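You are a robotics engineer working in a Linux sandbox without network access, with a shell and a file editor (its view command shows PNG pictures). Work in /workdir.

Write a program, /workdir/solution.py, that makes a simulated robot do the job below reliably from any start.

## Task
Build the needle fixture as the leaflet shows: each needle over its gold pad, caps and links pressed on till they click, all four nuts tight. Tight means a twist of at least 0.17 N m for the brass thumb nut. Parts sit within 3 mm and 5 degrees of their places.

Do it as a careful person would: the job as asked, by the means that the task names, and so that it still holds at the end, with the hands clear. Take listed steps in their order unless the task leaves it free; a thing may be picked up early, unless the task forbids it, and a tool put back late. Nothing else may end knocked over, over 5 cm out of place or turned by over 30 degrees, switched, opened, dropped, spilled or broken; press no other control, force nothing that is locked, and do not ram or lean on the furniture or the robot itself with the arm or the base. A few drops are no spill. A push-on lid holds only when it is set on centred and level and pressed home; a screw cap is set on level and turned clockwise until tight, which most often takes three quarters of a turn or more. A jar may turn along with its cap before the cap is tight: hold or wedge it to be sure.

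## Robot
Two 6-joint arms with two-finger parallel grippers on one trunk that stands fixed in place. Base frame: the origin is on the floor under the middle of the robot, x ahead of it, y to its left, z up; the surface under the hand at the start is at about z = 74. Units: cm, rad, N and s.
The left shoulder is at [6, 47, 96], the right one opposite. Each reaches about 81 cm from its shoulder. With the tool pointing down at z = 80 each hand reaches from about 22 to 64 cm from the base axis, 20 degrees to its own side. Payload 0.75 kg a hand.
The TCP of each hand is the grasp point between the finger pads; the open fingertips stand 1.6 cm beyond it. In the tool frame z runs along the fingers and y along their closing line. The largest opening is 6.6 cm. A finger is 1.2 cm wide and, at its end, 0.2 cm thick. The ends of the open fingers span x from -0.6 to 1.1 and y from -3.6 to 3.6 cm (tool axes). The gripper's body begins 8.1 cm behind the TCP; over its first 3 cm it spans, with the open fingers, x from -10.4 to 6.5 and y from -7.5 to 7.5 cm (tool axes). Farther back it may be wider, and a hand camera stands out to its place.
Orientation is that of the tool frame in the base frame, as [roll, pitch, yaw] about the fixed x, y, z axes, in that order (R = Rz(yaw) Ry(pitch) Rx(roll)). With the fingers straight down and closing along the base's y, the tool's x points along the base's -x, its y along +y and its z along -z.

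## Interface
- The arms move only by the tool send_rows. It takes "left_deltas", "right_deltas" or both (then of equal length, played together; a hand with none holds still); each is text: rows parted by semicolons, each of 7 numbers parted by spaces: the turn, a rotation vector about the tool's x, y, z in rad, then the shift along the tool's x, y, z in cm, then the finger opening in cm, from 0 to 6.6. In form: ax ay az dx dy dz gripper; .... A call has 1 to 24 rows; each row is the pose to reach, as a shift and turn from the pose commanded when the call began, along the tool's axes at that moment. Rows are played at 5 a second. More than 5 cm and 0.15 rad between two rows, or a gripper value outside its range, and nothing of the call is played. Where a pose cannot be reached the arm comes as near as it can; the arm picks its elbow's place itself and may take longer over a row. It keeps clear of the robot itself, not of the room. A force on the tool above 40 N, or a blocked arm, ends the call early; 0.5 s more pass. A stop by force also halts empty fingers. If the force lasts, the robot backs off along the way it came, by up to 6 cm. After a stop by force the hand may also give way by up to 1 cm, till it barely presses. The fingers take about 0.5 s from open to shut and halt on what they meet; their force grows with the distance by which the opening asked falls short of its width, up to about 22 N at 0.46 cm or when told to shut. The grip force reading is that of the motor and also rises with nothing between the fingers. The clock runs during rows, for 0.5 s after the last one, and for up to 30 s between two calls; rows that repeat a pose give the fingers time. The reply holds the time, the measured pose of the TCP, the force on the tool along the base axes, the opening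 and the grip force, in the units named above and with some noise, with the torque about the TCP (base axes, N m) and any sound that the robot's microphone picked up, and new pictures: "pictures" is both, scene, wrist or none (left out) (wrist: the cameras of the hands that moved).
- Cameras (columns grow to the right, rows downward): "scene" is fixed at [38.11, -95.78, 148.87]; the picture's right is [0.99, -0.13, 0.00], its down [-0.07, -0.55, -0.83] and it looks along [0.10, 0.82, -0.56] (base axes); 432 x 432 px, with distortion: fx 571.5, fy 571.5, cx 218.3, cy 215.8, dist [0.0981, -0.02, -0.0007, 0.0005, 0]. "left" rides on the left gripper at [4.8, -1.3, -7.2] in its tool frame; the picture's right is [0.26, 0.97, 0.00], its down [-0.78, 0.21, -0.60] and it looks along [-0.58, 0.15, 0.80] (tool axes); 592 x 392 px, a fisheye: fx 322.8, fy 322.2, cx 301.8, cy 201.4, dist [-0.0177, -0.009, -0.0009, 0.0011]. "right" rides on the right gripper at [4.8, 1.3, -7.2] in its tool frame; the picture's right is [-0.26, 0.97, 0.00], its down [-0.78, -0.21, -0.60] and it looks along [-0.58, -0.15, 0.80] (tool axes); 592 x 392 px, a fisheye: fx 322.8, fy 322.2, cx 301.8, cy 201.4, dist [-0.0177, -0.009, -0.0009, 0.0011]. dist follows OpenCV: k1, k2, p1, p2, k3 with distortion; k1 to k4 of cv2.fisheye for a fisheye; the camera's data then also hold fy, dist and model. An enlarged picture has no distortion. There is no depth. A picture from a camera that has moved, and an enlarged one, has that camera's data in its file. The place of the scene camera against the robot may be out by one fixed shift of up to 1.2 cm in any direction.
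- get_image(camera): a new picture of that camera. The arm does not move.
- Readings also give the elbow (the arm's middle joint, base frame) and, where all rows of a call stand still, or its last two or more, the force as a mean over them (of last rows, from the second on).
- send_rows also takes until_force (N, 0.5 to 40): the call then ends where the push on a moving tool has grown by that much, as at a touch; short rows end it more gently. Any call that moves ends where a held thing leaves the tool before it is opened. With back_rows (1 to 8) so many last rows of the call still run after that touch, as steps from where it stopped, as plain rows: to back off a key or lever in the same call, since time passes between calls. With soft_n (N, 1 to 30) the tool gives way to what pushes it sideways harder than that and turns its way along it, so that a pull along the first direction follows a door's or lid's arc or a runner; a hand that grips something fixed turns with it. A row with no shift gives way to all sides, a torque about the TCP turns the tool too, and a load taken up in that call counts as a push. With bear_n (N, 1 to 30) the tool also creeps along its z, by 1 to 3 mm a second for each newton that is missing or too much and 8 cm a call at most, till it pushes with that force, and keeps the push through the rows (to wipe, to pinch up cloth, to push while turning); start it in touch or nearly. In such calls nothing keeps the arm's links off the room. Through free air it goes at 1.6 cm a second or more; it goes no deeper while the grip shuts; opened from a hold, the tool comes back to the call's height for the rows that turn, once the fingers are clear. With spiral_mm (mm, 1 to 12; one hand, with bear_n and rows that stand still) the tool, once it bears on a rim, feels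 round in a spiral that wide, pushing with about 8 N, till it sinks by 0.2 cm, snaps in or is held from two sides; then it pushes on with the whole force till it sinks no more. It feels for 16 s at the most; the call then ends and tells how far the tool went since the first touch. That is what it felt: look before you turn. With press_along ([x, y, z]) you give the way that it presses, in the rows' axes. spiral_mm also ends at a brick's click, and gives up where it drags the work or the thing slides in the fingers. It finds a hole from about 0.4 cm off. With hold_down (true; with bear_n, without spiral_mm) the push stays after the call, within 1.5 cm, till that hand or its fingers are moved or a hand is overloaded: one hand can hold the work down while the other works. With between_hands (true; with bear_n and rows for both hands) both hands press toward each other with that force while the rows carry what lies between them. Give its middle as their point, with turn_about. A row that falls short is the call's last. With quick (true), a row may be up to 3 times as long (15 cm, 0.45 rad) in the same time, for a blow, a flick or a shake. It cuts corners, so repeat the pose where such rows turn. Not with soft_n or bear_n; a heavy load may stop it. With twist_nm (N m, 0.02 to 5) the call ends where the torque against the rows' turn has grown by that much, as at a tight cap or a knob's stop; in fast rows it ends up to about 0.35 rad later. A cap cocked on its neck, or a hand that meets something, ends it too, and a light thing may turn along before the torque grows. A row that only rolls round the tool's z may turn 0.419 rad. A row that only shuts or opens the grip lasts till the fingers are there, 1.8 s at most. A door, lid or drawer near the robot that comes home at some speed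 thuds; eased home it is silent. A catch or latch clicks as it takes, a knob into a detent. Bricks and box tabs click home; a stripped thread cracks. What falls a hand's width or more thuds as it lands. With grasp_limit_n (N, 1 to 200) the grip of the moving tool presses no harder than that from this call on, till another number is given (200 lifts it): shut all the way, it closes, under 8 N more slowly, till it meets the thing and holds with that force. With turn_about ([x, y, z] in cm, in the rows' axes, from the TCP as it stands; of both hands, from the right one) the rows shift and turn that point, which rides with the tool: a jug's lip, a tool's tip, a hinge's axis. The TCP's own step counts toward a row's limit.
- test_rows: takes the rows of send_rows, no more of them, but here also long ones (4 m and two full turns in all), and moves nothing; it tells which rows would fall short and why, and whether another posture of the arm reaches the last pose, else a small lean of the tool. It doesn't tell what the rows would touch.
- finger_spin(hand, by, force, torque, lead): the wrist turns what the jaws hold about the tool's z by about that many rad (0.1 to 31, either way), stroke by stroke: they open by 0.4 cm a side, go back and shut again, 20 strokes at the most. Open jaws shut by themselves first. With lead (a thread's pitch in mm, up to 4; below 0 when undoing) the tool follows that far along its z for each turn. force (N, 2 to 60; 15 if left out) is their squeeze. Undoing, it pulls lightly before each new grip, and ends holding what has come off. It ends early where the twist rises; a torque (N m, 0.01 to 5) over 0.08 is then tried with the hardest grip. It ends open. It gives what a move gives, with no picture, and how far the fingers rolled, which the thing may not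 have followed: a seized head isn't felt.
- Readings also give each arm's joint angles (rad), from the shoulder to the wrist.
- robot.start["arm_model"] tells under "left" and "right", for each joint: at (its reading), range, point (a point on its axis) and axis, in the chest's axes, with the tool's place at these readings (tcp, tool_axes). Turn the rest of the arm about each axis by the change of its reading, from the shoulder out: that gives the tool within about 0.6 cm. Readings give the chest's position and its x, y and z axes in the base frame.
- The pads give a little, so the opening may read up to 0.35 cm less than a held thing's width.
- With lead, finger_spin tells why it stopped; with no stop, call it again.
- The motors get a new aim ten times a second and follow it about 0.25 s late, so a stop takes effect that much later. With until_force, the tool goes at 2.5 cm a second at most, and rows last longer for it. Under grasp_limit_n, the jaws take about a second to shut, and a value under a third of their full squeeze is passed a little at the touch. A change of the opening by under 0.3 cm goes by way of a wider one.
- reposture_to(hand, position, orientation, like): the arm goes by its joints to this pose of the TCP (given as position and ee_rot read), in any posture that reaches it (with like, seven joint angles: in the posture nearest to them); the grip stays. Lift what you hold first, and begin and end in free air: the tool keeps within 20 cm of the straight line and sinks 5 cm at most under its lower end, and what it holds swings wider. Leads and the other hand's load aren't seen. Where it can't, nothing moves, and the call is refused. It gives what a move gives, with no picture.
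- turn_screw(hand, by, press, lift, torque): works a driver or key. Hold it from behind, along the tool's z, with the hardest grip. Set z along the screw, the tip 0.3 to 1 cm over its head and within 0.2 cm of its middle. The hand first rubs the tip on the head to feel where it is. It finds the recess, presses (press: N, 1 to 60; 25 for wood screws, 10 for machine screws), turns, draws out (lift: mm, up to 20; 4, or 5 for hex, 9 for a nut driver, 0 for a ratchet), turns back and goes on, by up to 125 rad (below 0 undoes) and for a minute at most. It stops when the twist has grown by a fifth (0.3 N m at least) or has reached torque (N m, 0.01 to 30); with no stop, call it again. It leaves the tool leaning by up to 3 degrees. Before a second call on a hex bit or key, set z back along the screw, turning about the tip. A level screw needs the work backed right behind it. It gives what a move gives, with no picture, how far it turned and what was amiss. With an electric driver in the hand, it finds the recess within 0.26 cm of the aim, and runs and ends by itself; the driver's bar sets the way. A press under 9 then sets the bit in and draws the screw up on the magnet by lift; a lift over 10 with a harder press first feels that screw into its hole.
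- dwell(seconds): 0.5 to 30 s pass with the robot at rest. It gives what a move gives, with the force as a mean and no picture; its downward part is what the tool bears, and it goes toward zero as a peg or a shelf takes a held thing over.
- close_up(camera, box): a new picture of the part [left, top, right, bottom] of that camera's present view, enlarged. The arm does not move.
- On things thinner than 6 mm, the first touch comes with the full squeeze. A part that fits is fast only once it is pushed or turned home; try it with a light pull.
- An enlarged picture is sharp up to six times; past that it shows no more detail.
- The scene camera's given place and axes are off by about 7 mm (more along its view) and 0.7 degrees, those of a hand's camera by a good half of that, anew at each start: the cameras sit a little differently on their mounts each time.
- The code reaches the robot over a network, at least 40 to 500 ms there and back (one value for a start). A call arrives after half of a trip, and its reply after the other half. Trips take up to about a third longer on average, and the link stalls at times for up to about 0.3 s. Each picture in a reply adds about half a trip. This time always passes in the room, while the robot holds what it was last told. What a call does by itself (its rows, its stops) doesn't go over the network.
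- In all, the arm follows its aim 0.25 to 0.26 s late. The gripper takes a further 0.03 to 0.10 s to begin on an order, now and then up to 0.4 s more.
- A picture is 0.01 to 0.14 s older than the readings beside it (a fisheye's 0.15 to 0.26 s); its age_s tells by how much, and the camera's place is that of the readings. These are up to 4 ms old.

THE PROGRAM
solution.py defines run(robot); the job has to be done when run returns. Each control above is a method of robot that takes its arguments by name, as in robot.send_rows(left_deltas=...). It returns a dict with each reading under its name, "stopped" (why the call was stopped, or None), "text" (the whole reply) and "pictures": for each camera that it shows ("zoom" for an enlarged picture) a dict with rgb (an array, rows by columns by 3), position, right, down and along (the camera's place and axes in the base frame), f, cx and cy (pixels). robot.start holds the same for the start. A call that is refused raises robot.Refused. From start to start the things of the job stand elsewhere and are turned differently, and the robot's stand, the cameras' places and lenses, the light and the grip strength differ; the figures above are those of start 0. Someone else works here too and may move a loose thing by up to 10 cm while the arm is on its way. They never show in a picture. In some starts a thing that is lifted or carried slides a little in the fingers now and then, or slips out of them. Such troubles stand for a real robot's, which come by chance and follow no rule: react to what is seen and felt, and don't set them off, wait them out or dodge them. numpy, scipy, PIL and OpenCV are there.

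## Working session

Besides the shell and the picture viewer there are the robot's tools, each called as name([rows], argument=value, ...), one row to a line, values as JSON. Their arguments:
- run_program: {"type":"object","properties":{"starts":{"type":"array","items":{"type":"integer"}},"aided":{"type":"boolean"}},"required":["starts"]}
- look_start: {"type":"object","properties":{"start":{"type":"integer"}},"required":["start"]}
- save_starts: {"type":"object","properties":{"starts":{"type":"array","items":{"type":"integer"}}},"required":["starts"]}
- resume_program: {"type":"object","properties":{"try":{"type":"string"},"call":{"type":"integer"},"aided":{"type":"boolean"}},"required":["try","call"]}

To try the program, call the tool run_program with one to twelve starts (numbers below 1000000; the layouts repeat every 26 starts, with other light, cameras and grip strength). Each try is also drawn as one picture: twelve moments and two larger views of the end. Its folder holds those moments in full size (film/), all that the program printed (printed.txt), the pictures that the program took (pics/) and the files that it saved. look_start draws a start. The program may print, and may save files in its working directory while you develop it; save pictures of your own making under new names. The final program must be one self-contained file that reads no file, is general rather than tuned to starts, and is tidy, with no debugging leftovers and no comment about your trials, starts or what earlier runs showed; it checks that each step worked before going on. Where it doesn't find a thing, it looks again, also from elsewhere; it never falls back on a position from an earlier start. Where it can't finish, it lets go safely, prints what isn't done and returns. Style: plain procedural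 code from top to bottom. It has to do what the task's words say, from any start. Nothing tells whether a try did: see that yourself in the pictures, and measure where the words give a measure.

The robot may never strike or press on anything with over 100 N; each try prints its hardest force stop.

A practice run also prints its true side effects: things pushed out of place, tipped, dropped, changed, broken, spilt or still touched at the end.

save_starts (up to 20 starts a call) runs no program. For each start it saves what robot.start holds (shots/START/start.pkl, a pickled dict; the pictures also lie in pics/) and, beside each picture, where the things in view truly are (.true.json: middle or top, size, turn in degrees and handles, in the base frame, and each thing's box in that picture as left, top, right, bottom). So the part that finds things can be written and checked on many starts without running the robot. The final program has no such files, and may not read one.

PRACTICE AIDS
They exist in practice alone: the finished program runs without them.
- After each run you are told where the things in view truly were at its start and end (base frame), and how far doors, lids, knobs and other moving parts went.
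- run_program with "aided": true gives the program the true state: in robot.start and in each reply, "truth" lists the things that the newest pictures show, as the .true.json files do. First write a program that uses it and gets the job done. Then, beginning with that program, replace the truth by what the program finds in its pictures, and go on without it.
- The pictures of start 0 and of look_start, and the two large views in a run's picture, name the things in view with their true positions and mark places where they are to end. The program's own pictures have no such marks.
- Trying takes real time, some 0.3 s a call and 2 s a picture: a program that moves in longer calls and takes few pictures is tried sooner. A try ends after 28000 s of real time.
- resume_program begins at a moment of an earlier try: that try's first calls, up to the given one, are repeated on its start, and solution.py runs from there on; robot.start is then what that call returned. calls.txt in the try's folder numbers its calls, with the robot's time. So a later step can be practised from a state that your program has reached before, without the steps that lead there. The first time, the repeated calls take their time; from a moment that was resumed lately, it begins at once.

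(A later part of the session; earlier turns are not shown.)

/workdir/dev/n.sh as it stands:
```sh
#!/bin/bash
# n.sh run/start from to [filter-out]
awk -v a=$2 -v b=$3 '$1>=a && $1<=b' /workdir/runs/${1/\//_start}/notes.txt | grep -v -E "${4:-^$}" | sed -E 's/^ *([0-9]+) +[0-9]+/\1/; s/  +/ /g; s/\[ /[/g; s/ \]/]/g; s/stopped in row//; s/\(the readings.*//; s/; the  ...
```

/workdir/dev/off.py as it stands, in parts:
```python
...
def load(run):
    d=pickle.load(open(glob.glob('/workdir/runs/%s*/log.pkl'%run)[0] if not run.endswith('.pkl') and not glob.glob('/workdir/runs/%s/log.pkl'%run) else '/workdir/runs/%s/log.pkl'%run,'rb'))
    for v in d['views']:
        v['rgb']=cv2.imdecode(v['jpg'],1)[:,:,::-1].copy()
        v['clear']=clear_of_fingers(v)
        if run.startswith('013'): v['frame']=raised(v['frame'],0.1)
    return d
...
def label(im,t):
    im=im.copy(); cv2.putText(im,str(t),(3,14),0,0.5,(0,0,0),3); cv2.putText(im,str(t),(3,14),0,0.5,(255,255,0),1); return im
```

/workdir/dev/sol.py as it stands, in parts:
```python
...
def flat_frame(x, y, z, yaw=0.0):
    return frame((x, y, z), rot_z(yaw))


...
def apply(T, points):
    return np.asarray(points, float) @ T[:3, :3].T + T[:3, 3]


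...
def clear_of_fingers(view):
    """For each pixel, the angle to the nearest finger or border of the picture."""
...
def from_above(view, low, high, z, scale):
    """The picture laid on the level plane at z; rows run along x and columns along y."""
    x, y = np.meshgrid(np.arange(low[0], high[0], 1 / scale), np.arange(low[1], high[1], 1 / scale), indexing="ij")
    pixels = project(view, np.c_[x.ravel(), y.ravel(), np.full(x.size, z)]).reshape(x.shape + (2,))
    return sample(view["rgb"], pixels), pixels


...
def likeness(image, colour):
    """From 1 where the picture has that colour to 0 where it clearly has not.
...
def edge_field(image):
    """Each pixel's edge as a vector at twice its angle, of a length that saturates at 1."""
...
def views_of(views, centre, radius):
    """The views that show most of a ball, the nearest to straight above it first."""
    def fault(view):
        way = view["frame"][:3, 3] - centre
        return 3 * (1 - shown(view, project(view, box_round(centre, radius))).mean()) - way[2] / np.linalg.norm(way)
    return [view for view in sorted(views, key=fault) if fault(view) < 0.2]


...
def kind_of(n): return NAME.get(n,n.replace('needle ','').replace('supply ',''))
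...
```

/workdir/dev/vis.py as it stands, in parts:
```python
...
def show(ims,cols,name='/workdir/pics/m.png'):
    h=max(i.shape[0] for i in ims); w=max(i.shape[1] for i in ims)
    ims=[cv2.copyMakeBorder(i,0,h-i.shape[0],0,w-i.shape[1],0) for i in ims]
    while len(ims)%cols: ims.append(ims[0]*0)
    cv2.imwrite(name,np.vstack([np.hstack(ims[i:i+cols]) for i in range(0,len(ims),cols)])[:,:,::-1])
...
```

```bash
cd /workdir/dev; W=170 ./n.sh 025/69 690 800 "settle|sink to|wiggled|dots|in hand|blotch|variants" | awk '/inspect|search|stock|doubt|TROUBLE|take|seen|shut|at grip|relay|direct/' | head -90; cat s1.py y9.py
```

```text
692 direct black arm inf
692 relay cost 18.5
692 take black arm right [66.8 -30.4 75.5] lean 31 x 0.0 w 0.89 span 0.89 cost 5.0
694 seen #204 0.36 [-0.14 -0.02 0.01] [-0.1 0.2 1.5]
694 TROUBLE the black arm doesn't lie as it did 
694 search black arm 2
704 inspect black arm 0.56 -> 0.57 odds 0.65 [66.7 -30.4 75.7] lean 121
704 direct black arm inf
704 relay cost 18.6
704 take black arm right [66.7 -30.4 75.7] lean 31 x 0.0 w 0.89 span 0.89 cost 5.0
706 seen #211 0.53 [0.2 0.06 -0.] [-0. -0.5 0.]
709 at grip [0.17 0.32 0.26]
710 shut 0.01 of 0.89
712 TROUBLE the fingers didn't get hold of the black arm 
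712 direct black arm inf
712 relay cost 21.5
712 take black arm right [66.9 -30.3 75.6] lean 32 x 2.0 w 0.84 span 0.84 cost 7.0
714 seen #212 0.50 [1.61 0.1 0.02] [0.1 -0.2 2.1]
717 at grip [0.14 0.38 0.28]
718 shut 0.00 of 0.84
720 TROUBLE the fingers didn't get hold of the black arm 
720 search black arm 2
730 inspect black arm 0.49 -> 0.27 odds 0.32 [69.1 -36.7 73.7] lean 55
734 inspect black arm 0.49 -> 0.57 odds 0.58 [69.6 -30.4 76.5] lean 125
734 direct black arm inf
734 relay cost 18.8
734 take black arm right [69.6 -30.4 76.5] lean 35 x 0.0 w 0.89 span 0.89 cost 5.0
736 seen #221 0.17 [-0.05 0.41 0.] [-0. 0.2 2.1]
736 TROUBLE the black arm doesn't lie as it did 
736 search black arm 2
746 inspect black arm 0.54 -> 0.50 odds 0.58 [69. -36.1 75.8] lean 124
746 direct black arm inf
746 relay cost 19.1
746 take black arm right [69. -36.1 75.8] lean 42 x 0.0 w 0.89 span 0.89 cost 5.0
747 TROUBLE  21 (right hand): the force on the tool passed its limit at 40 N 
747 direct black arm inf
747 relay cost 22.0
747 take black arm right [69. -36.1 75.8] lean 35 x 2.0 w 0.84 span 0.84 cost 7.0
751 seen #228 0.42 [-0.15 -0.88 -0.02] [0. -0.5 0.5]
754 at grip [0.14 0.1 0.09]
755 shut 0.00 of 0.84
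757 TROUBLE the fingers didn't get hold of the black arm 
757 direct black arm inf
757 relay cost 24.0
757 take black arm right [68.9 -36.9 75.8] lean 36 x 0.0 w 0.89 span 0.89 cost 5.0
759 seen #229 0.58 [0.07 0.96 -0.] [-0. -0.5 0.1]
762 at grip [0.14 -0.08 0.02]
763 shut 0.00 of 0.89
765 TROUBLE the fingers didn't get hold of the black arm 
765 search black arm 2
775 inspect black arm 0.59 -> 0.60 odds 0.68 [69.5 -30.4 76.6] lean 125
775 direct black arm inf
775 relay cost 18.9
775 take black arm right [69.5 -30.4 76.6] lean 35 x 0.0 w 0.89 span 0.89 cost 5.0
777 seen #236 0.52 [0.02 0.09 0.] [0. -0.5 -0.3]
780 at grip [0.03 0.29 0.1]
781 shut 0.01 of 0.89
783 TROUBLE the fingers didn't get hold of the black arm 
783 direct black arm inf
783 relay cost 21.5
783 take black arm right [69.5 -30.3 76.6] lean 35 x 2.0 w 0.84 span 0.84 cost 7.0
786 seen #237 0.33 [0.73 0.34 -0.] [-0.1 0.2 0.5]
786 TROUBLE the black arm doesn't lie as it did 
786 search black arm 2
796 inspect black arm 0.51 -> 0.58 odds 0.66 [70.8 -29.8 75.9] lean 125
796 direct black arm inf
796 relay cost 18.8
796 take black arm right [70.8 -29.8 75.9] lean 37 x 0.0 w 0.89 span 0.89 cost 5.0
798 seen #244 0.33 [-0.08 0.03 0.] [0. -0. -0.6]
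798 TROUBLE the black arm doesn't lie as it did 
798 search black arm 2
from off import *
# usage: s1.py size cols run:n,n,n run:tag ...
size,cols=int(sys.argv[1]),int(sys.argv[2]); ims=[]
for arg in sys.argv[3:]:
    run,sel=arg.split(':')[:2]; raw=arg.count(':')>1
    d=pickle.load(open('/workdir/runs/%s/log.pkl'%run.replace('/','_start'),'rb'))
    for v in d['views']:
        if (sel[0].isdigit() and str(v['n']) in sel.split(',')) or (not sel[0].isdigit() and sel in v['tag']):
            v['rgb']=cv2.imdecode(v['jpg'],1)[:,:,::-1].copy(); im=v['rgb']
            if 'fit' in v:
                k,T=v['fit']
                if raw:
                    c=cut_out(dict(v,clear=np.ones(im.shape[:2],np.float32)),apply(T,middle_of(SHAPES[k])),radius_of(SHAPES[k])+float(arg.split(':')[2]),size/2/(radius_of(SHAPES[k])+float(arg.split(':')[2])))
                    c['rgb']=c['rgb'].clip(0,255).astype(np.uint8); v=dict(v,**c); v.pop('model',0); v.pop('fy',0)
                im=dots_on(v,edges_from(SHAPES[k],T,v['frame'][:3,3]),r=1.0)
            ims.append(label(cv2.resize(im,(size,size*im.shape[0]//im.shape[1]),interpolation=cv2.INTER_AREA),'%s %d %s'%(run,v['n'],v['tag'])))
show(ims,cols)
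from off import *
# y9.py R run:x,y,z:from_call ... : the search views round a place
ims=[]; R=float(sys.argv[1])
for arg in sys.argv[2:]:
    run,c,a=arg.split(':'); c=np.array(c.split(','),float); d=pickle.load(open('/workdir/runs/%s/log.pkl'%run.replace('/','_start'),'rb'))
    vs=[v for v in d['views'] if v['call']>=int(a) and ('target' in v or v['tag']=='inspect')]
    for v in vs: v['rgb']=cv2.imdecode(v['jpg'],1)[:,:,::-1].copy(); v['clear']=clear_of_fingers(v)
    for v in views_of(vs,c,R*0.6)[:8:2]:
        k=cut_out(v,c,R,150/R); ims.append(label(k['rgb'].clip(0,255).astype(np.uint8)[:300,:300],'%s %d %s c%d'%(run,v['n'],v['tag'],v['call'])))
    while len(ims)%4: ims.append(np.zeros((300,300,3),np.uint8))
show(ims,4)
```

```bash
cd /workdir/dev; python3 y9.py 8 025/69:48.8,-0.7,75.1:30 025/69:48.8,-0.7,75.1:189 025/69:67,-30.4,75.1:189; sed -n 80,362p ../src/50_shapes.py
```

```text
def middle_of(shape):
    body = body_of(shape, 20.0)
    return (body.min(axis=0) + body.max(axis=0)) / 2


def radius_of(shape):
    return np.linalg.norm(body_of(shape) - middle_of(shape), axis=1).max()


def lengthwise(pose, edges):
    return edges[np.abs(edges[:, 3:] @ pose[:3, 0]) > 0.999]


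def run_on(shape, pose, edges):
    """The shape's lengthwise edges drawn on past its ends, where none should show."""
    axis, ends = pose[:3, 0], body_of(shape)[:, 0]
    moved = np.concatenate([lengthwise(pose, edges) + np.r_[way * 0.4 * np.ptp(ends) * axis, 0, 0, 0] for way in (-1, 1)])
    along = (moved[:, :3] - pose[:3, 3]) @ axis
    return moved[((along < ends.min() - 0.3) | (along > ends.max() + 0.3)) & (shape["period"] > 0)]


def resting(shape, rest):
    """The shape's pose as it lies on or over the table, its middle over the origin."""
    T = frame(R=rot([0, rest[1], 0]) @ rot([rest[0], 0, 0]))
    middle = apply(T, middle_of(shape))
    return shifted(T, [-middle[0], -middle[1], TABLE + rest[2] - apply(T, body_of(shape))[:, 2].min()])


# ---------------------------------------------------------------- a shape's place in pictures

def likeness(image, colour):
    """From 1 where the picture has that colour to 0 where it clearly has not.

    Black is judged against what is round it, and any colour may be paler where the picture is overexposed.
    """
    red, green, blue = np.log(image.astype(np.float32) + 10).transpose(2, 0, 1)
    bright = np.maximum(np.maximum(red, green), blue)
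    if colour == "black":
        bright -= max(0.0, np.percentile(bright, 70) - 5.0)
    values, paler = (red - green, blue - green, bright), np.interp(bright, [5.4, 5.53], [1.0, 0.4])
    off = sum(np.abs(np.clip(value, np.minimum(low, low * paler), np.maximum(high, high * paler)) - value)
              for value, (low, high) in zip(values, COLOURS[colour]))
    return np.clip(1 - off / 0.12, 0, 1)


def edge_field(image):
    """Each pixel's edge as a vector at twice its angle, of a length that saturates at 1."""
    level = np.sqrt(cv2.GaussianBlur(image.astype(np.float32), (0, 0), 0.6) + 20)
    du, dv = cv2.Sobel(level, -1, 1, 0), cv2.Sobel(level, -1, 0, 1)
    field = np.dstack([(du * du - dv * dv).sum(axis=2), 2 * (du * dv).sum(axis=2)])
    strength = np.linalg.norm(field, axis=2, keepdims=True)
    return field / (strength + (1.0 + 2.0 * np.sqrt(np.percentile(strength, 30))) ** 2)


def doubled(directions):
    """What edge_field shows along lines that run in these directions."""
    angle = 2 * np.arctan2(directions[:, 1], directions[:, 0])
    return -np.c_[np.cos(angle), np.sin(angle)]


def balanced(expected):
    """Weights that add up to 1 and keep edges of one direction from outvoting the rest."""
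    weights = np.exp(6 * (expected @ expected.T - 1)).sum(axis=1) ** -0.7
    return weights / weights.sum()


def evidence(view, colour):
    """Edges and colour in one picture, blank where fingers are."""
    layers = np.dstack([edge_field(view["rgb"]), likeness(view["rgb"], colour) - 0.5])
    return (layers * (view["clear"] > 0.008)[..., None]).astype(np.float32)


def spot(view, shape, rest, centre, radius):
    """Likely poses of a shape that rests so, within radius of centre, each with a score."""
    pose = resting(shape, rest)
    edges = edges_from(shape, pose, np.array([0.01, 0.01, 1000.0]))
    blanks = run_on(shape, pose, edges)
    scale = np.clip(32 / radius_of(shape), 5, 8)
    half = int(radius_of(shape) * scale) + 2
    low = np.asarray(centre)[:2] - radius - half / scale
    _, pixels = from_above(view, low, low + 2 * (radius + half / scale), np.median(edges[:, 2]), scale)
    shrink = np.median(np.linalg.norm(np.diff(pixels[::8], axis=1), axis=2))
    flat = {"rgb": sample(softened(view, 0.4 * shrink), pixels), "clear": sample(view["clear"], pixels)}
    layers = cv2.GaussianBlur(evidence(flat, shape["colour"]), (0, 0), 0.7)
    rows, columns = np.nonzero(layers[half:-half, half:-half, 2] > 0.2)
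    if len(rows) < 12:
        return []
    first = np.maximum([rows.min() - half, columns.min() - half], 0)
    layers = layers[first[0]:rows.max() + 3 * half, first[1]:columns.max() + 3 * half]
    size = [fft.next_fast_len(n, real=True) for n in layers.shape[:2]]
    spectrum = fft.rfft2(layers.transpose(2, 0, 1), size)
    period = shape["period"] if rest[0] % np.pi == 0 and rest[1] % np.pi == 0 else 2 * np.pi
    score = np.zeros(np.subtract(layers.shape[:2], 2 * half), np.float32)
    turn = score.copy()
    core, weights = apply(pose, core_of(shape)), balanced(doubled(edges[:, 3:]))
    for yaw in np.linspace(0, period, int(period * radius_of(shape) * scale / 2.2) + 1, endpoint=False):
        R, kernel = rot_z(yaw), np.zeros((2 * half + 1, 2 * half + 1, 3), np.float32)
        expected = np.c_[doubled((edges[:, 3:] @ R.T)[:, 1::-1]), np.zeros(len(edges))]
        for points, values in ((edges[:, :3], expected * weights[:, None]), (core, np.array([0, 0, 0.3 / len(core)]))):
            i, j = half - np.round((points @ R.T)[:, :2] * scale).astype(int).T
            np.add.at(kernel, (i, j), values)
        match = fft.irfft2((spectrum * fft.rfft2(kernel.transpose(2, 0, 1), size)).sum(axis=0), size)
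        match = match[2 * half:len(layers), 2 * half:layers.shape[1]]
        turn[match > score] = yaw
        score = np.maximum(score, match)
    found = []
    for i, j in np.argwhere((score == cv2.dilate(score, np.ones((7, 7)))) & (score > 0.38)):
        R = rot_z(turn[i, j])
        spots = ((blanks[:, :3] @ R.T)[:, :2] * scale + [i + half, j + half])[:, ::-1]
        found.append((score[i, j] - running_on(layers, spots, (blanks[:, 3:] @ R.T)[:, 1::-1]),
                      flat_frame(*(low + (first + [i, j] + half) / scale), 0, turn[i, j]) @ pose))
    return found


def running_on(layers, pixels, directions):
    """The penalty for edges of the shape's colour that show along these blank lines."""
    if not len(pixels):
        return 0.0
    seen = sample(layers, pixels[None])[0]
    coloured = np.clip(0.25 + 2.5 * (seen[:, 2] > -0.2).mean(), 0, 1)
    return 0.5 * coloured * max(0.0, (seen[:, :2] * doubled(directions)).sum(axis=1).mean())


def pixel_motion(view, points, centre):
    """Pixels of points, and how they move with a shift and a turn about centre."""
    pixels = project(view, points)
    by_shift = np.stack([project(view, points + 1e-3 * e) - pixels for e in np.eye(3)], axis=2) / 1e-3
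    return pixels, np.concatenate([by_shift, np.cross((points - centre)[:, None], by_shift)], axis=2)


def nudged(pose, centre, step):
    R = rot(step[3:])
    return frame(centre + R @ (pose[:3, 3] - centre) + step[:3], R @ pose[:3, :3])


def agreement(cut, layers, shape, pose, steps):
    """How well edges and colour agree with the shape at each of some steps away from pose."""
    centre = apply(pose, middle_of(shape))
    edges = edges_from(shape, pose, cut["frame"][:3, 3])
    pixels, motion = pixel_motion(cut, np.r_[edges[:, :3], apply(pose, core_of(shape))], centre)
    count = len(edges)
    expected = doubled((motion[:count, :, :3] @ edges[:, 3:, None])[..., 0])
    seen = sample(layers, pixels + (steps @ motion.reshape(-1, 6).T).reshape(len(steps), -1, 2))
    clear = shown(cut, pixels, 0.008)
    weights = balanced(expected)
    return ((seen[:, :count, :2] * expected).sum(axis=2) @ weights / max(clear[:count] @ weights, cut["least"]),
            seen[:, count:, 2].sum(axis=1) / max(clear[count:].sum(), 0.4 * (len(pixels) - count)) + 0.5)


def hunt(cuts, shape, pose, spread, blurs=(3.0, 3.0, 2.0, 1.2, 1.2, 0.6), count=250):
    """A random search that closes in on the pose that agrees best; spread may be a matrix."""
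    root = np.diag(spread) if np.ndim(spread) == 1 else spread
    for blur in blurs:
        steps = RANDOM.normal(size=(count, len(root))) @ root
        steps[0] = 0
        score = 0
        for cut in cuts:
            if blur not in cut:
                cut[blur] = cv2.GaussianBlur(cut["layers"], (0, 0), blur)
            edges, colour = agreement(cut, cut[blur], shape, pose, steps)
            score = score + edges + 0.25 * colour
        best = steps[np.argsort(-score)[:count // 14]]
        step = best[:count // 40].mean(axis=0)
        pose = nudged(pose, apply(pose, middle_of(shape)), step)
        root = np.linalg.qr(np.r_[(best - step) / np.sqrt(len(best)), 0.3 * root], mode="r")
    return pose


def fit(cuts, shape, pose, prior, spread, reaches=(5, 3, 2, 2)):
    """Lays the shape's edges on those of the pictures, within spread of the pose prior; spread may be a matrix."""
    middle, root = middle_of(shape), np.diag(spread) if np.ndim(spread) == 1 else spread
    for reach in reaches:
        centre = apply(pose, middle)
        off = np.r_[centre - apply(prior, middle), rot_vector(pose[:3, :3] @ prior[:3, :3].T)] @ np.linalg.pinv(root)
        rows, gaps = [], []
        for cut in cuts:
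            edges = edges_from(shape, pose, cut["frame"][:3, 3])
            found_at, across, found = find_edges(cut, edges, reach)
            pixels, motion = pixel_motion(cut, edges[:, :3], centre)
            found &= shown(cut, pixels, 0.008)
            rows.append((across[:, None] @ motion)[found, 0] @ root.T)
            gaps.append(((found_at - pixels) * across).sum(axis=1)[found])
        rows, gaps, step = np.concatenate(rows), np.concatenate(gaps), np.zeros(len(root))
        for _ in range(4):
            weight = 2.0 / np.sqrt((1 + ((gaps - rows @ step) / (reach / 4)) ** 2) * (1 + len(gaps) / len(cuts)))
            step = np.linalg.lstsq(np.r_[rows * weight[:, None], np.eye(len(root))], np.r_[gaps * weight, -off], rcond=None)[0]
        pose = nudged(pose, centre, step @ root)
    return pose


def cuts_around(views, shape, pose, extra, scale):
    cuts = [cut_out(view, apply(pose, middle_of(shape)), radius_of(shape) + extra, scale) for view in views]
    return [dict(cut, layers=evidence(cut, shape["colour"])) for cut in cuts]


def rate(cuts, shape, pose):
    """The share of the shape's edges, and of its colour, that the pictures show."""
    return np.mean([agreement(cut, cut["layers"], shape, pose, np.zeros((1, 6))) for cut in cuts], axis=0)[:, 0]


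def traced(view, edges):
    """The pixels of edges, and their directions there."""
    pixels = project(view, edges[:, :3])
    return pixels, project(view, edges[:, :3] + 0.01 * edges[:, 3:]) - pixels


def merit_of(views, kind, pose):
    """How sure it is that a part lies at pose: its edges and colour show, end where it ends, and it is borne."""
    shape = SHAPES[kind]
    cuts = cuts_around(views, shape, pose, 0.8 * radius_of(shape), np.clip(100 / radius_of(shape), 18, 30))
    shares = np.array([rate([cut], shape, pose) for cut in cuts])
    merit = shares[:, 0].mean() - 0.8 * max(0.0, 0.5 - shares[:, 1].max())
    for cut in cuts:
        edges = edges_from(shape, pose, cut["frame"][:3, 3])
        merit -= running_on(cut["layers"], *traced(cut, run_on(shape, pose, edges))) / len(cuts)
        if "arm" in kind:
            pixels, directions = traced(cut, lengthwise(pose, edges))
            bar = (sample(cut["layers"], pixels[None])[0, :, :2] * doubled(directions)).sum()
            merit += 0.4 * min(0.15, bar / max(1, shown(cut, pixels, 0.008).sum()) - 0.6) / len(cuts)
    lowest = apply(pose, body_of(shape))[:, 2].min() - TABLE
    steep = abs(pose[2, 0]) - 0.72 if "arm" in kind else 0.0
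    return merit - 0.2 * max(0.0, -0.5 - lowest, lowest - 5.5, 5 * steep)


def rolled(pose, angle):
    """A needle arm's pose turned about its bar."""
    return pose @ frame((0, 0, 0.44), rot([angle, 0, 0])) @ frame((0, 0, -0.44))


def wrong_way_up(view, shape, pose):
    """Whether the view shows a needle on an arm's upper face, or none on its lower face."""
    root = shape["solids"][2][0]
    way = apply(inv(pose), view["frame"][:3, 3]) - [root, 0, 0.44]
    x, y = np.mgrid[-1.3:0.11:0.05, -0.12:0.13:0.04].reshape(2, -1)
    pixels = project(view, apply(pose, np.c_[root + x, y, np.full(x.size, 0.44 + 0.42 * np.sign(way[2]))]))
    if abs(way[2]) < 0.7 * np.linalg.norm(way) or not shown(view, pixels).all():
        return False
    level = np.log(sample(softened(view, 0.04 * view["f"] / np.linalg.norm(way)), pixels[None])[0] + 10.0)
    blotch = np.percentile(np.abs(level - np.median(level, axis=0)).max(axis=1)[x > -0.15], 70)
    note("    blotch %.2f up %.2f" % (blotch, way[2] / np.linalg.norm(way)))  #D
    return blotch > 0.2 if way[2] > 0 else blotch < 0.1


def best_of(cuts, shape, poses):
    return max(poses, key=lambda pose: rate(cuts, shape, pose) @ [1, 0.3])


def make_out(views, kind, guesses, slack, depth=0.0, tilt=0.0):
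    """The pose of a part that agrees best with the views, from some guesses."""
    shape = SHAPES[kind]
    scale = np.clip(75 / radius_of(shape), 14, 28)
    cuts = cuts_around(views, shape, guesses[0], 2.5 * slack + depth + 1.0, scale)
    turn = 0.08 if shape["period"] or lean_of(guesses[0]) > 0.3 else 0.0
    search = np.array([slack, slack, depth, tilt, tilt, turn])
    rough = best_of(cuts, shape, [hunt(cuts, shape, guess, search) for guess in guesses])
    cuts = cuts_around(views, shape, rough, 0.4, 1.6 * scale)
    return fit(cuts, shape, rough, guesses[0], search * [10, 10, 2, 2, 2, 5] + [0, 0, 0.07, 0.003, 0.003, 0])


def make_out_arm(views, kind, guess, rolls):
    """The same for a needle arm, which may lie at any height and slant and on any side."""
    shape = SHAPES[kind]
    middle = apply(guess, middle_of(shape))
    back = (views[0]["frame"][:3, 3] - middle) / (views[0]["frame"][2, 3] - middle[2])
    cuts = cuts_around(views, shape, guess, 3.0, 11)
    search = np.r_[np.diag([0.3, 0.3, 0.1, 0.2, 0.2, 0.08]), [np.r_[0.5 * back, 0, 0, 0]]]
    flipped = nudged(guess, middle, np.array([0, 0, 0, 0, 0, np.pi]))
    starts = [shifted(pose, height * back) for pose in (guess, flipped) for height in (0.0, 1.0)]
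    rough = best_of(cuts, shape, [hunt(cuts, shape, start, search) for start in starts])
    cuts = cuts_around(views, shape, rough, 2.0, 22)
    starts = [rolled(rough, angle) for angle in np.linspace(0, 2 * np.pi, rolls, endpoint=False)]
    starts += [shifted(rolled(guess, angle), height * back) for height in (-0.5, 0.0, 0.5)
               for angle in np.linspace(0, 2 * np.pi, min(rolls, 2), endpoint=False)]
    poses = []
    for start in starts:
        search = np.r_[np.diag([0.12, 0.12, 0.05, 0.03, 0.03, 0.02]), [np.r_[0.15 * back, 0, 0, 0]],
                       [np.r_[0, 0, 0, 0.25 * start[:3, 0]]]]
        pose = hunt(cuts, shape, start, search, (3.0, 2.0, 1.2, 0.6))
        poses.append(fit(cuts, shape, pose, pose, np.array([1, 1, 1, 0.3, 0.3, 0.3])))
    doubts = [0.08 * sum(wrong_way_up(cut, shape, pose) for cut in cuts) - 0.02 * pose[2, 2] for pose in poses]
    return poses[np.argmax([rate(cuts, shape, pose) @ [1, 0.3] for pose in poses] - np.array(doubts))]
```

View /workdir/pics/m.png

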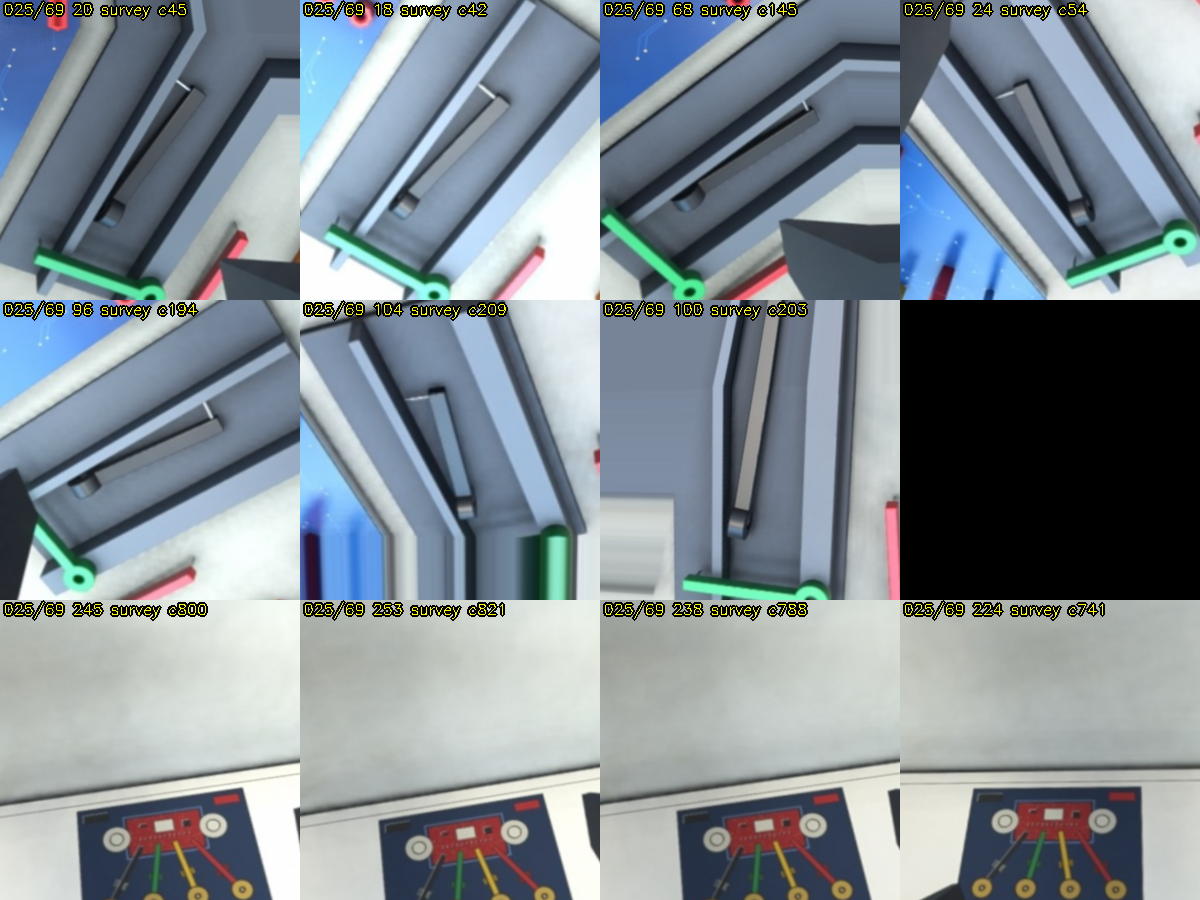

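```bash
cd /workdir/dev; cat y16.py b1.py; cat ../src/30_camera.py
```

```text
from off import *
import sol
K='black arm'; shape=SHAPES[K]
for run in sys.argv[1:]:
    d=pickle.load(open('/workdir/runs/%s/log.pkl'%run.replace('/','_start'),'rb')); b=d['snap']['ready']
    base=[t for t in d['truth'] if t['name']=='fixture base'][0]; tr=[t for t in d['truth'] if kind_of(t['name'])==K]
    M=b['first plate']@inv(flat_frame(base['centre'][0],base['centre'][1],75.1,np.radians(base['yaw']+90))); c=apply(M,tr[0]['centre'])
    b['parts']=[p for p in b['parts'] if p['kind']!=K]
    vs=[v for v in d['views'] if 'target' in v][:14]
    for v in vs: v['rgb']=cv2.imdecode(v['jpg'],1)[:,:,::-1].copy(); v['clear']=clear_of_fingers(v)
    for rest in shape['rests']:
        spots=sorted([(s,p,v) for v in vs for s,p in spot(v,shape,rest,v['target'],11)],key=lambda i:-i[0])
        cs=[apply(p,middle_of(shape)) for s,p,v in spots]
        print(run,np.round(rest,2),len(spots),'top',[round(float(s),2) for s,_,_ in spots[:12]])
        for i,(s,p,v) in enumerate(spots):
            if np.linalg.norm((cs[i]-c)[:2])<1.5 and i<150:
                second=views_of([o for o in vs if o is not v],cs[i],0.8*radius_of(shape))[:1]
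                f=examine(b,[v]+second,K,p,1 if lean_of(p)<1 else 2)
                print('    rank',i,'score %.2f'%s,'view',v['n'],'off',(cs[i]-c).round(1),'yaw %.0f'%np.degrees(yaw_of(p)),'-> %.2f'%f['merit'],(place_of(f)-c).round(1),'lean %.0f yaw %.0f'%(np.degrees(lean_of(f['pose'])),np.degrees(yaw_of(f['pose']))),flush=True)
from off import *
import sol, multiprocessing as mp
KIND=sys.argv[1].replace('_',' ')
def prep(vs):
    for v in vs:
        if 'rgb' not in v: v['rgb']=cv2.imdecode(v['jpg'],1)[:,:,::-1].copy(); v['clear']=clear_of_fingers(v)
    return vs
def aim(v,z=75.2):
    T=v['frame']; w=T[:3,:3]@[(v['rgb'].shape[1]/2-v['cx'])/v['f'],(v['rgb'].shape[0]/2-v['cy'])/v['f'],1]; return T[:3,3]+w*(z-T[2,3])/w[2]
def one(f):
    run=f.split('/')[-2]; d=pickle.load(open(f,'rb')); b=d['snap'].get('ready')
    if not b: return run+' -'
    end=min([c for c in d['snap'] if c!='ready'] or [9999]); b['doubts']=[]; b['bare']=np.zeros(MAP_SIZE,bool); b['tried']=[]
    base=[t for t in d['truth'] if t['name']=='fixture base'][0]; tr=[t for t in d['truth'] if kind_of(t['name'])==KIND]
    if not tr: return run+' no truth'
    M=b['first plate']@inv(flat_frame(base['centre'][0],base['centre'][1],75.1,np.radians(base['yaw']+90))); c=apply(M,tr[0]['centre'])
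    vs=prep([v for v in d['views'] if 'target' in v][:14]); ins=prep([v for v in d['views'] if v['tag']=='inspect' and v['call']<=end])
    b['parts']=[p for p in b['parts'] if p['kind']!=KIND]; log=[]
    def inspect(robot,bench,part):
        near=[i for i in range(len(ins)-1) if all(np.linalg.norm((aim(v)-place_of(part))[:2])<3.0 for v in ins[i:i+2])]
        if not near: log.append('(%.2f no views, off %.1f)'%(part['merit'],np.linalg.norm(place_of(part)-c))); return dict(part,merit=part['merit']-0.15)
        r=examine(bench,ins[near[0]:near[0]+2],KIND,part['pose'],4); log.append('(%.2f off %.1f -> %.2f off %.1f)'%(part['merit'],np.linalg.norm(place_of(part)-c),r['merit'],np.linalg.norm(place_of(r)-c))); return r
    sol.inspect=inspect; t=time.time()
    ds=take_stock(None,b,vs,KIND,len(sys.argv)>0 and os.environ.get("ANY")=="1"); log+=["doubt %.2f off %.1f"%(odds(b,x),np.linalg.norm(place_of(x)-c)) for x in ds]
    got=[p for p in b['parts'] if p['kind']==KIND]
    res='MISSING' if not got else '%s %.2f off %.2f lean %.0f'%('ok' if np.linalg.norm(place_of(got[0])-c)<0.6 else 'WRONG',got[0]['merit'],np.linalg.norm(place_of(got[0])-c),np.degrees(lean_of(got[0]['pose'])))
    return '%s %s %s %.0fs'%(run[1:].replace('_start','/'),res,' '.join(log) if 'ok' not in res or len(log)>1 else '',time.time()-t)
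if __name__=='__main__':
    fs=[f for g in sys.argv[2:] for f in sorted(glob.glob('/workdir/runs/%s/log.pkl'%g.replace('/','_start')))]
    with mp.Pool(2) as p:
        for r in p.imap(one,fs): print(r,flush=True)


# ---------------------------------------------------------------- pictures

def project(view, points):
    """Pixels of points given in the frame in which view["frame"] is the camera."""
    T = view["frame"]
    X = (np.atleast_2d(points) - T[:3, 3]) @ T[:3, :3]
    if view.get("model") == "fisheye":
        radius = np.hypot(X[:, 0], X[:, 1]) + 1e-9
        angle = np.arctan2(radius, X[:, 2])
        bent = np.polyval(np.r_[view["dist"][::-1], 1], np.minimum(angle, 1.3) ** 2) * angle
        plane = X[:, :2] * (bent / radius)[:, None]
    else:
        plane = X[:, :2] / np.maximum(X[:, 2:], 1e-3)
    return plane * [view["f"], view.get("fy", view["f"])] + [view["cx"], view["cy"]]


def seen_from(view, T):
    return dict(view, frame=T)


def inside(view, pixels, border=4):
    height, width = view["rgb"].shape[:2]
    return (pixels.min(axis=-1) > border) & (pixels[..., 0] < width - border) & (pixels[..., 1] < height - border)


def sample(image, pixels):
    pixels = np.clip(pixels, -1e4, 1e4).astype(np.float32)
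    return cv2.remap(image, pixels[..., 0], pixels[..., 1], cv2.INTER_LINEAR, borderMode=cv2.BORDER_REPLICATE)


def look(robot, arm, points=None, least=50):
    """A picture from the hand's camera, enlarged to hold the given points."""
    if points is None:
        picture = robot.get_image(camera=arm["side"])["pictures"][arm["side"]]
    else:
        pixels = project(dict(arm["lens"], frame=true_camera(arm, arm["q"])), points)
        size = np.array(arm["size"])
        pixels = np.clip(pixels, 0, size)
        half = np.clip(np.ptp(pixels, axis=0).max() / 2, least, size.min() / 2 - 1)
        middle = np.clip((pixels.min(axis=0) + pixels.max(axis=0)) / 2, half, size - half)
        box = np.r_[middle - half, middle + half].round().astype(int).tolist()
        picture = robot.close_up(camera=arm["side"], box=box)["pictures"]["zoom"]
    read = picture_frame(picture)
    if len(arm["mounts"]) < 8:
        arm["mounts"].append(inv(forward(arm, arm["q"])[0]) @ read)
        arm["mount"] = frame(np.median([T[:3, 3] for T in arm["mounts"]], axis=0),
                             squared_up(sum(T[:3, :3] for T in arm["mounts"])))
    arm["q"] = read_joints(arm, read @ inv(arm["mount"]), arm["q"])
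    return new_view(picture, arm, true_camera(arm, arm["q"]))


def new_view(picture, arm, camera):
    view = {key: picture[key] for key in ("rgb", "f", "fy", "cx", "cy", "dist", "model") if key in picture}
    view.update(read=picture_frame(picture), q=arm["q"], frame=camera, tip=arm["tip"], width=arm["width"])
    view["clear"] = clear_of_fingers(view)
    return view


def finger_points(points, side, width):
    return np.array(points) * [1, side, 1] + [0, side * width / 2, 0]


def clear_of_fingers(view):
    """For each pixel, the angle to the nearest finger or border of the picture."""
    mask = np.zeros(view["rgb"].shape[:2], np.uint8)
    own = seen_from(view, inv(view["tip"]))
    for side in (-1, 1):
        for hull in FINGER_HULLS:
            corners = finger_points(hull, side, view["width"])
            cloud = corners[:, None] + np.linspace(0, 1, 6)[:, None, None, None] * (corners - corners[:, None])
            pixels = np.clip(project(own, cloud.reshape(-1, 3)), -4000, 4000)
            cv2.fillConvexPoly(mask, cv2.convexHull(pixels.astype(np.int32)), 1)
    mask[[0, -1]] = mask[:, [0, -1]] = 1
    return cv2.distanceTransform(1 - mask, cv2.DIST_L2, 3) / view["f"]


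def shown(view, pixels, margin=0.012):
    return sample(view["clear"], pixels if pixels.ndim == 3 else pixels[None]).reshape(pixels.shape[:-1]) > margin


def softened(view, blur):
    return cv2.GaussianBlur(view["rgb"].astype(np.float32), (0, 0), blur)


def cut_out(view, centre, radius, scale):
    """The view turned to centre and cut to radius around it, at scale pixels a cm."""
    eye = view["frame"][:3, 3]
    distance = np.linalg.norm(centre - eye)
    along = (centre - eye) / distance
    down = np.cross(along, view["frame"][:3, 0])
    down /= np.linalg.norm(down)
    half = int(radius * scale)
    cut = {"frame": frame(eye, np.c_[np.cross(down, along), down, along]), "f": scale * distance, "cx": half, "cy": half}
    v, u = np.mgrid[-half:half + 1, -half:half + 1] / scale
    pixels = project(view, apply(cut["frame"], np.c_[u.ravel(), v.ravel(), np.full(u.size, distance)]))
    pixels = pixels.reshape(u.shape + (2,))
    shrink = np.linalg.norm(pixels[half, half + 1] - pixels[half, half])
    cut["rgb"] = sample(softened(view, 0.3 + 0.4 * shrink), pixels)
    cut["clear"] = sample(view["clear"], pixels)
    cut["clear"][[0, -1]] = cut["clear"][:, [0, -1]] = 0
    return dict(cut, smooth=softened(cut, 0.7), least=view.get("least", 0.8))


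def from_above(view, low, high, z, scale):
    """The picture laid on the level plane at z; rows run along x and columns along y."""
    x, y = np.meshgrid(np.arange(low[0], high[0], 1 / scale), np.arange(low[1], high[1], 1 / scale), indexing="ij")
    pixels = project(view, np.c_[x.ravel(), y.ravel(), np.full(x.size, z)]).reshape(x.shape + (2,))
    return sample(view["rgb"], pixels), pixels


def line(a, b, spacing=0.15, trim=0.06):
    """Points along an edge, each with its direction."""
    a, b = np.array(a, float), np.array(b, float)
    length = np.linalg.norm(b - a)
    t = np.linspace(trim / length, 1 - trim / length, max(2, int(length / spacing)))[:, None]
    return np.c_[a + (b - a) * t, np.tile((b - a) / length, (len(t), 1))]


def find_edges(view, edges, reach):
    """For each model point, the best edge in the picture within reach pixels across it."""
    pixels = project(view, edges[:, :3])
    along = project(view, edges[:, :3] + 0.01 * edges[:, 3:]) - pixels
    along /= np.linalg.norm(along, axis=1, keepdims=True) + 1e-12
    across = np.c_[-along[:, 1], along[:, 0]]
    offsets = np.arange(-reach - 2, reach + 2.1, 0.5)
    spots = pixels[:, None] + offsets[:, None] * across[:, None]
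    profile = sum(sample(view["smooth"], spots + k * along[:, None]) for k in (-1.5, 0, 1.5)) / 3
    slope = np.linalg.norm(profile[:, 4:] - profile[:, :-4], axis=2) / np.sqrt(40 + profile[:, 2:-2].mean(axis=2))
    offsets, middle = offsets[3:-3], slope[:, 1:-1]
    peak = (middle >= slope[:, 2:]) & (middle > slope[:, :-2])
    best = (np.sqrt(middle) * peak * np.exp(-0.5 * (offsets / reach) ** 2)).argmax(axis=1)
    rows = np.arange(len(best))
    before, top, after = slope[rows, best], slope[rows, best + 1], slope[rows, best + 2]
    offset = offsets[best] + 0.25 * (after - before) / (2 * top - before - after + 1e-6) * peak[rows, best]
    found = peak[rows, best] & (top > EDGE_SLOPE) & inside(view, pixels)
    return pixels + offset[:, None] * across, across, found
```

```bash
cd /workdir/dev; python3 y16.py 025/69 2>&1 | cut -c1-170; cat > z2.py <<'EOF'
from off import *
ims=[]
for arg in sys.argv[1:]:
    run,n=arg.split(':'); d=pickle.load(open('/workdir/runs/%s/log.pkl'%run.replace('/','_start'),'rb')); b=d['snap']['ready']
    base=[t for t in d['truth'] if t['name']=='fixture base'][0]; tr=[t for t in d['truth'] if kind_of(t['name'])=='black arm']
    M=b['first plate']@inv(flat_frame(base['centre'][0],base['centre'][1],75.1,np.radians(base['yaw']+90))); c=apply(M,tr[0]['centre'])
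    vs=[v for v in d['views'] if 'target' in v][:14]
    for v in vs: v['rgb']=cv2.imdecode(v['jpg'],1)[:,:,::-1].copy(); v['clear']=clear_of_fingers(v)
    for v in views_of(vs,c,3)[:int(n)]:
        flat,_=from_above(v,v['target'][:2]-16,v['target'][:2]+16,75.2,7)
        L=likeness(flat,'black'); e=np.linalg.norm(edge_field(flat),axis=2)
        ims+=[label(flat,'%s %d'%(run,v['n'])),np.dstack([(L*255).astype(np.uint8)]*3),np.dstack([(e*255).astype(np.uint8)]*3)]
show(ims,6)
EOF
python3 z2.py 025/69:4 024/43:2 023/17:2
```

```text
025/69 [ 0.   -0.16  0.  ] 227 top [0.6, 0.6, 0.56, 0.56, 0.55, 0.55, 0.55, 0.54, 0.54, 0.54, 0.54, 0.53]
    rank 9 score 0.54 view 18 off [ 0.1  0.8 -0.5] yaw 172 -> 0.30 [-0.   0.4 -0.3] lean 16 yaw 173
    rank 14 score 0.50 view 20 off [ 0.3 -0.8 -0.5] yaw -160 -> 0.02 [ 0.4 -0.6 -0.8] lean 15 yaw -162
    rank 30 score 0.48 view 24 off [ 0.5  0.4 -0.5] yaw 168 -> 0.21 [ 0.   0.5 -0.8] lean 6 yaw 172
    rank 33 score 0.47 view 22 off [ 0.3  0.4 -0.5] yaw 168 -> 0.29 [ 0.   0.4 -0.8] lean 12 yaw 172
    rank 56 score 0.44 view 22 off [-0.   1.1 -0.5] yaw 168 -> 0.37 [-0.   0.4 -0.6] lean 20 yaw 170
    rank 59 score 0.44 view 18 off [-1.1  0.5 -0.5] yaw 0 -> 0.21 [ 0.1  0.5 -0.2] lean 24 yaw -178
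    rank 68 score 0.43 view 18 off [ 0.4 -0.9 -0.5] yaw -160 -> 0.24 [ 0.1 -1.3  0.2] lean 16 yaw -162
    rank 86 score 0.41 view 18 off [ 0.1  0.3 -0.5] yaw -180 -> 0.29 [ 0.1  0.4 -0.1] lean 21 yaw -178
025/69 [0.  0.  0.9] 327 top [0.66, 0.61, 0.6, 0.6, 0.59, 0.59, 0.59, 0.59, 0.58, 0.58, 0.56, 0.56]
    rank 96 score 0.45 view 22 off [-0.2  1.4  0.8] yaw 168 -> 0.23 [ 0.1  0.8 -0.8] lean 6 yaw 171
    rank 145 score 0.42 view 20 off [-0.7  0.1  0.8] yaw 172 -> 0.34 [-0.2  0.3 -0.1] lean 22 yaw 171
025/69 [1.57 0.07 0.  ] 454 top [0.74, 0.73, 0.71, 0.68, 0.68, 0.67, 0.67, 0.66, 0.64, 0.63, 0.63, 0.63]
    rank 6 score 0.67 view 20 off [ 0.8  0.8 -0.5] yaw -4 -> 0.55 [-0.1  0.1  0.1] lean 89 yaw 172
    rank 15 score 0.62 view 18 off [ 0.9  0.7 -0.5] yaw -4 -> 0.54 [-0.1  0.1  0.1] lean 90 yaw 172
    rank 41 score 0.58 view 20 off [-0.6  0.7 -0.5] yaw 172 -> 0.54 [-0.1  0.1  0.1] lean 90 yaw 172
    rank 46 score 0.57 view 18 off [ 0.2  0.4 -0.5] yaw 172 -> 0.55 [-0.1  0.1  0.1] lean 90 yaw 172
    rank 47 score 0.57 view 22 off [-0.3  0.5 -0.5] yaw 172 -> 0.55 [-0.1  0.1 -0. ] lean 89 yaw 171
    rank 63 score 0.54 view 24 off [ 1.1  0.2 -0.5] yaw -20 -> 0.58 [-0.1  0.1 -0. ] lean 88 yaw 171
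    rank 65 score 0.53 view 18 off [-0.5  0.5 -0.5] yaw 172 -> 0.55 [-0.1  0.1  0.1] lean 90 yaw 172
    rank 86 score 0.49 view 24 off [-0.7  0.2 -0.5] yaw 164 -> 0.58 [-0.1  0.1 -0. ] lean 89 yaw 171
    rank 120 score 0.44 view 18 off [-0.1 -0.5 -0.5] yaw 160 -> 0.54 [-0.1  0.1  0.1] lean 90 yaw 172
025/69 [ 0.   -0.55  0.  ] 145 top [0.54, 0.53, 0.51, 0.5, 0.48, 0.47, 0.46, 0.45, 0.45, 0.45, 0.45, 0.45]
    rank 32 score 0.42 view 20 off [ 0.  -1.2  1.2] yaw -160 -> -0.04 [ 0.5 -0.8 -0.8] lean 13 yaw -160
    rank 45 score 0.41 view 22 off [-0.2  1.1  1.2] yaw 168 -> 0.15 [-0.2  1.3  1.8] lean 27 yaw 167
    rank 70 score 0.39 view 20 off [-0.7  0.6  1.2] yaw 172 -> 0.23 [-0.3  0.3  0.1] lean 18 yaw -175
    rank 78 score 0.38 view 18 off [ 0.1 -1.2  1.2] yaw -160 -> 0.19 [ 0.3 -0.7  0.1] lean 16 yaw -161
    rank 83 score 0.38 view 18 off [-0.4 -0.   1.2] yaw -180 -> 0.19 [0.1 0.1 0.4] lean 16 yaw -175
    rank 125 score 0.24 view 20 off [-0.4 -0.3  1.2] yaw -176 -> 0.28 [ 0.1  0.4 -0.2] lean 20 yaw -178
    rank 133 score 0.17 view 24 off [-0.3  0.2  1.2] yaw -180 -> 0.26 [-0.3 -0.2  0.3] lean 18 yaw -180
```

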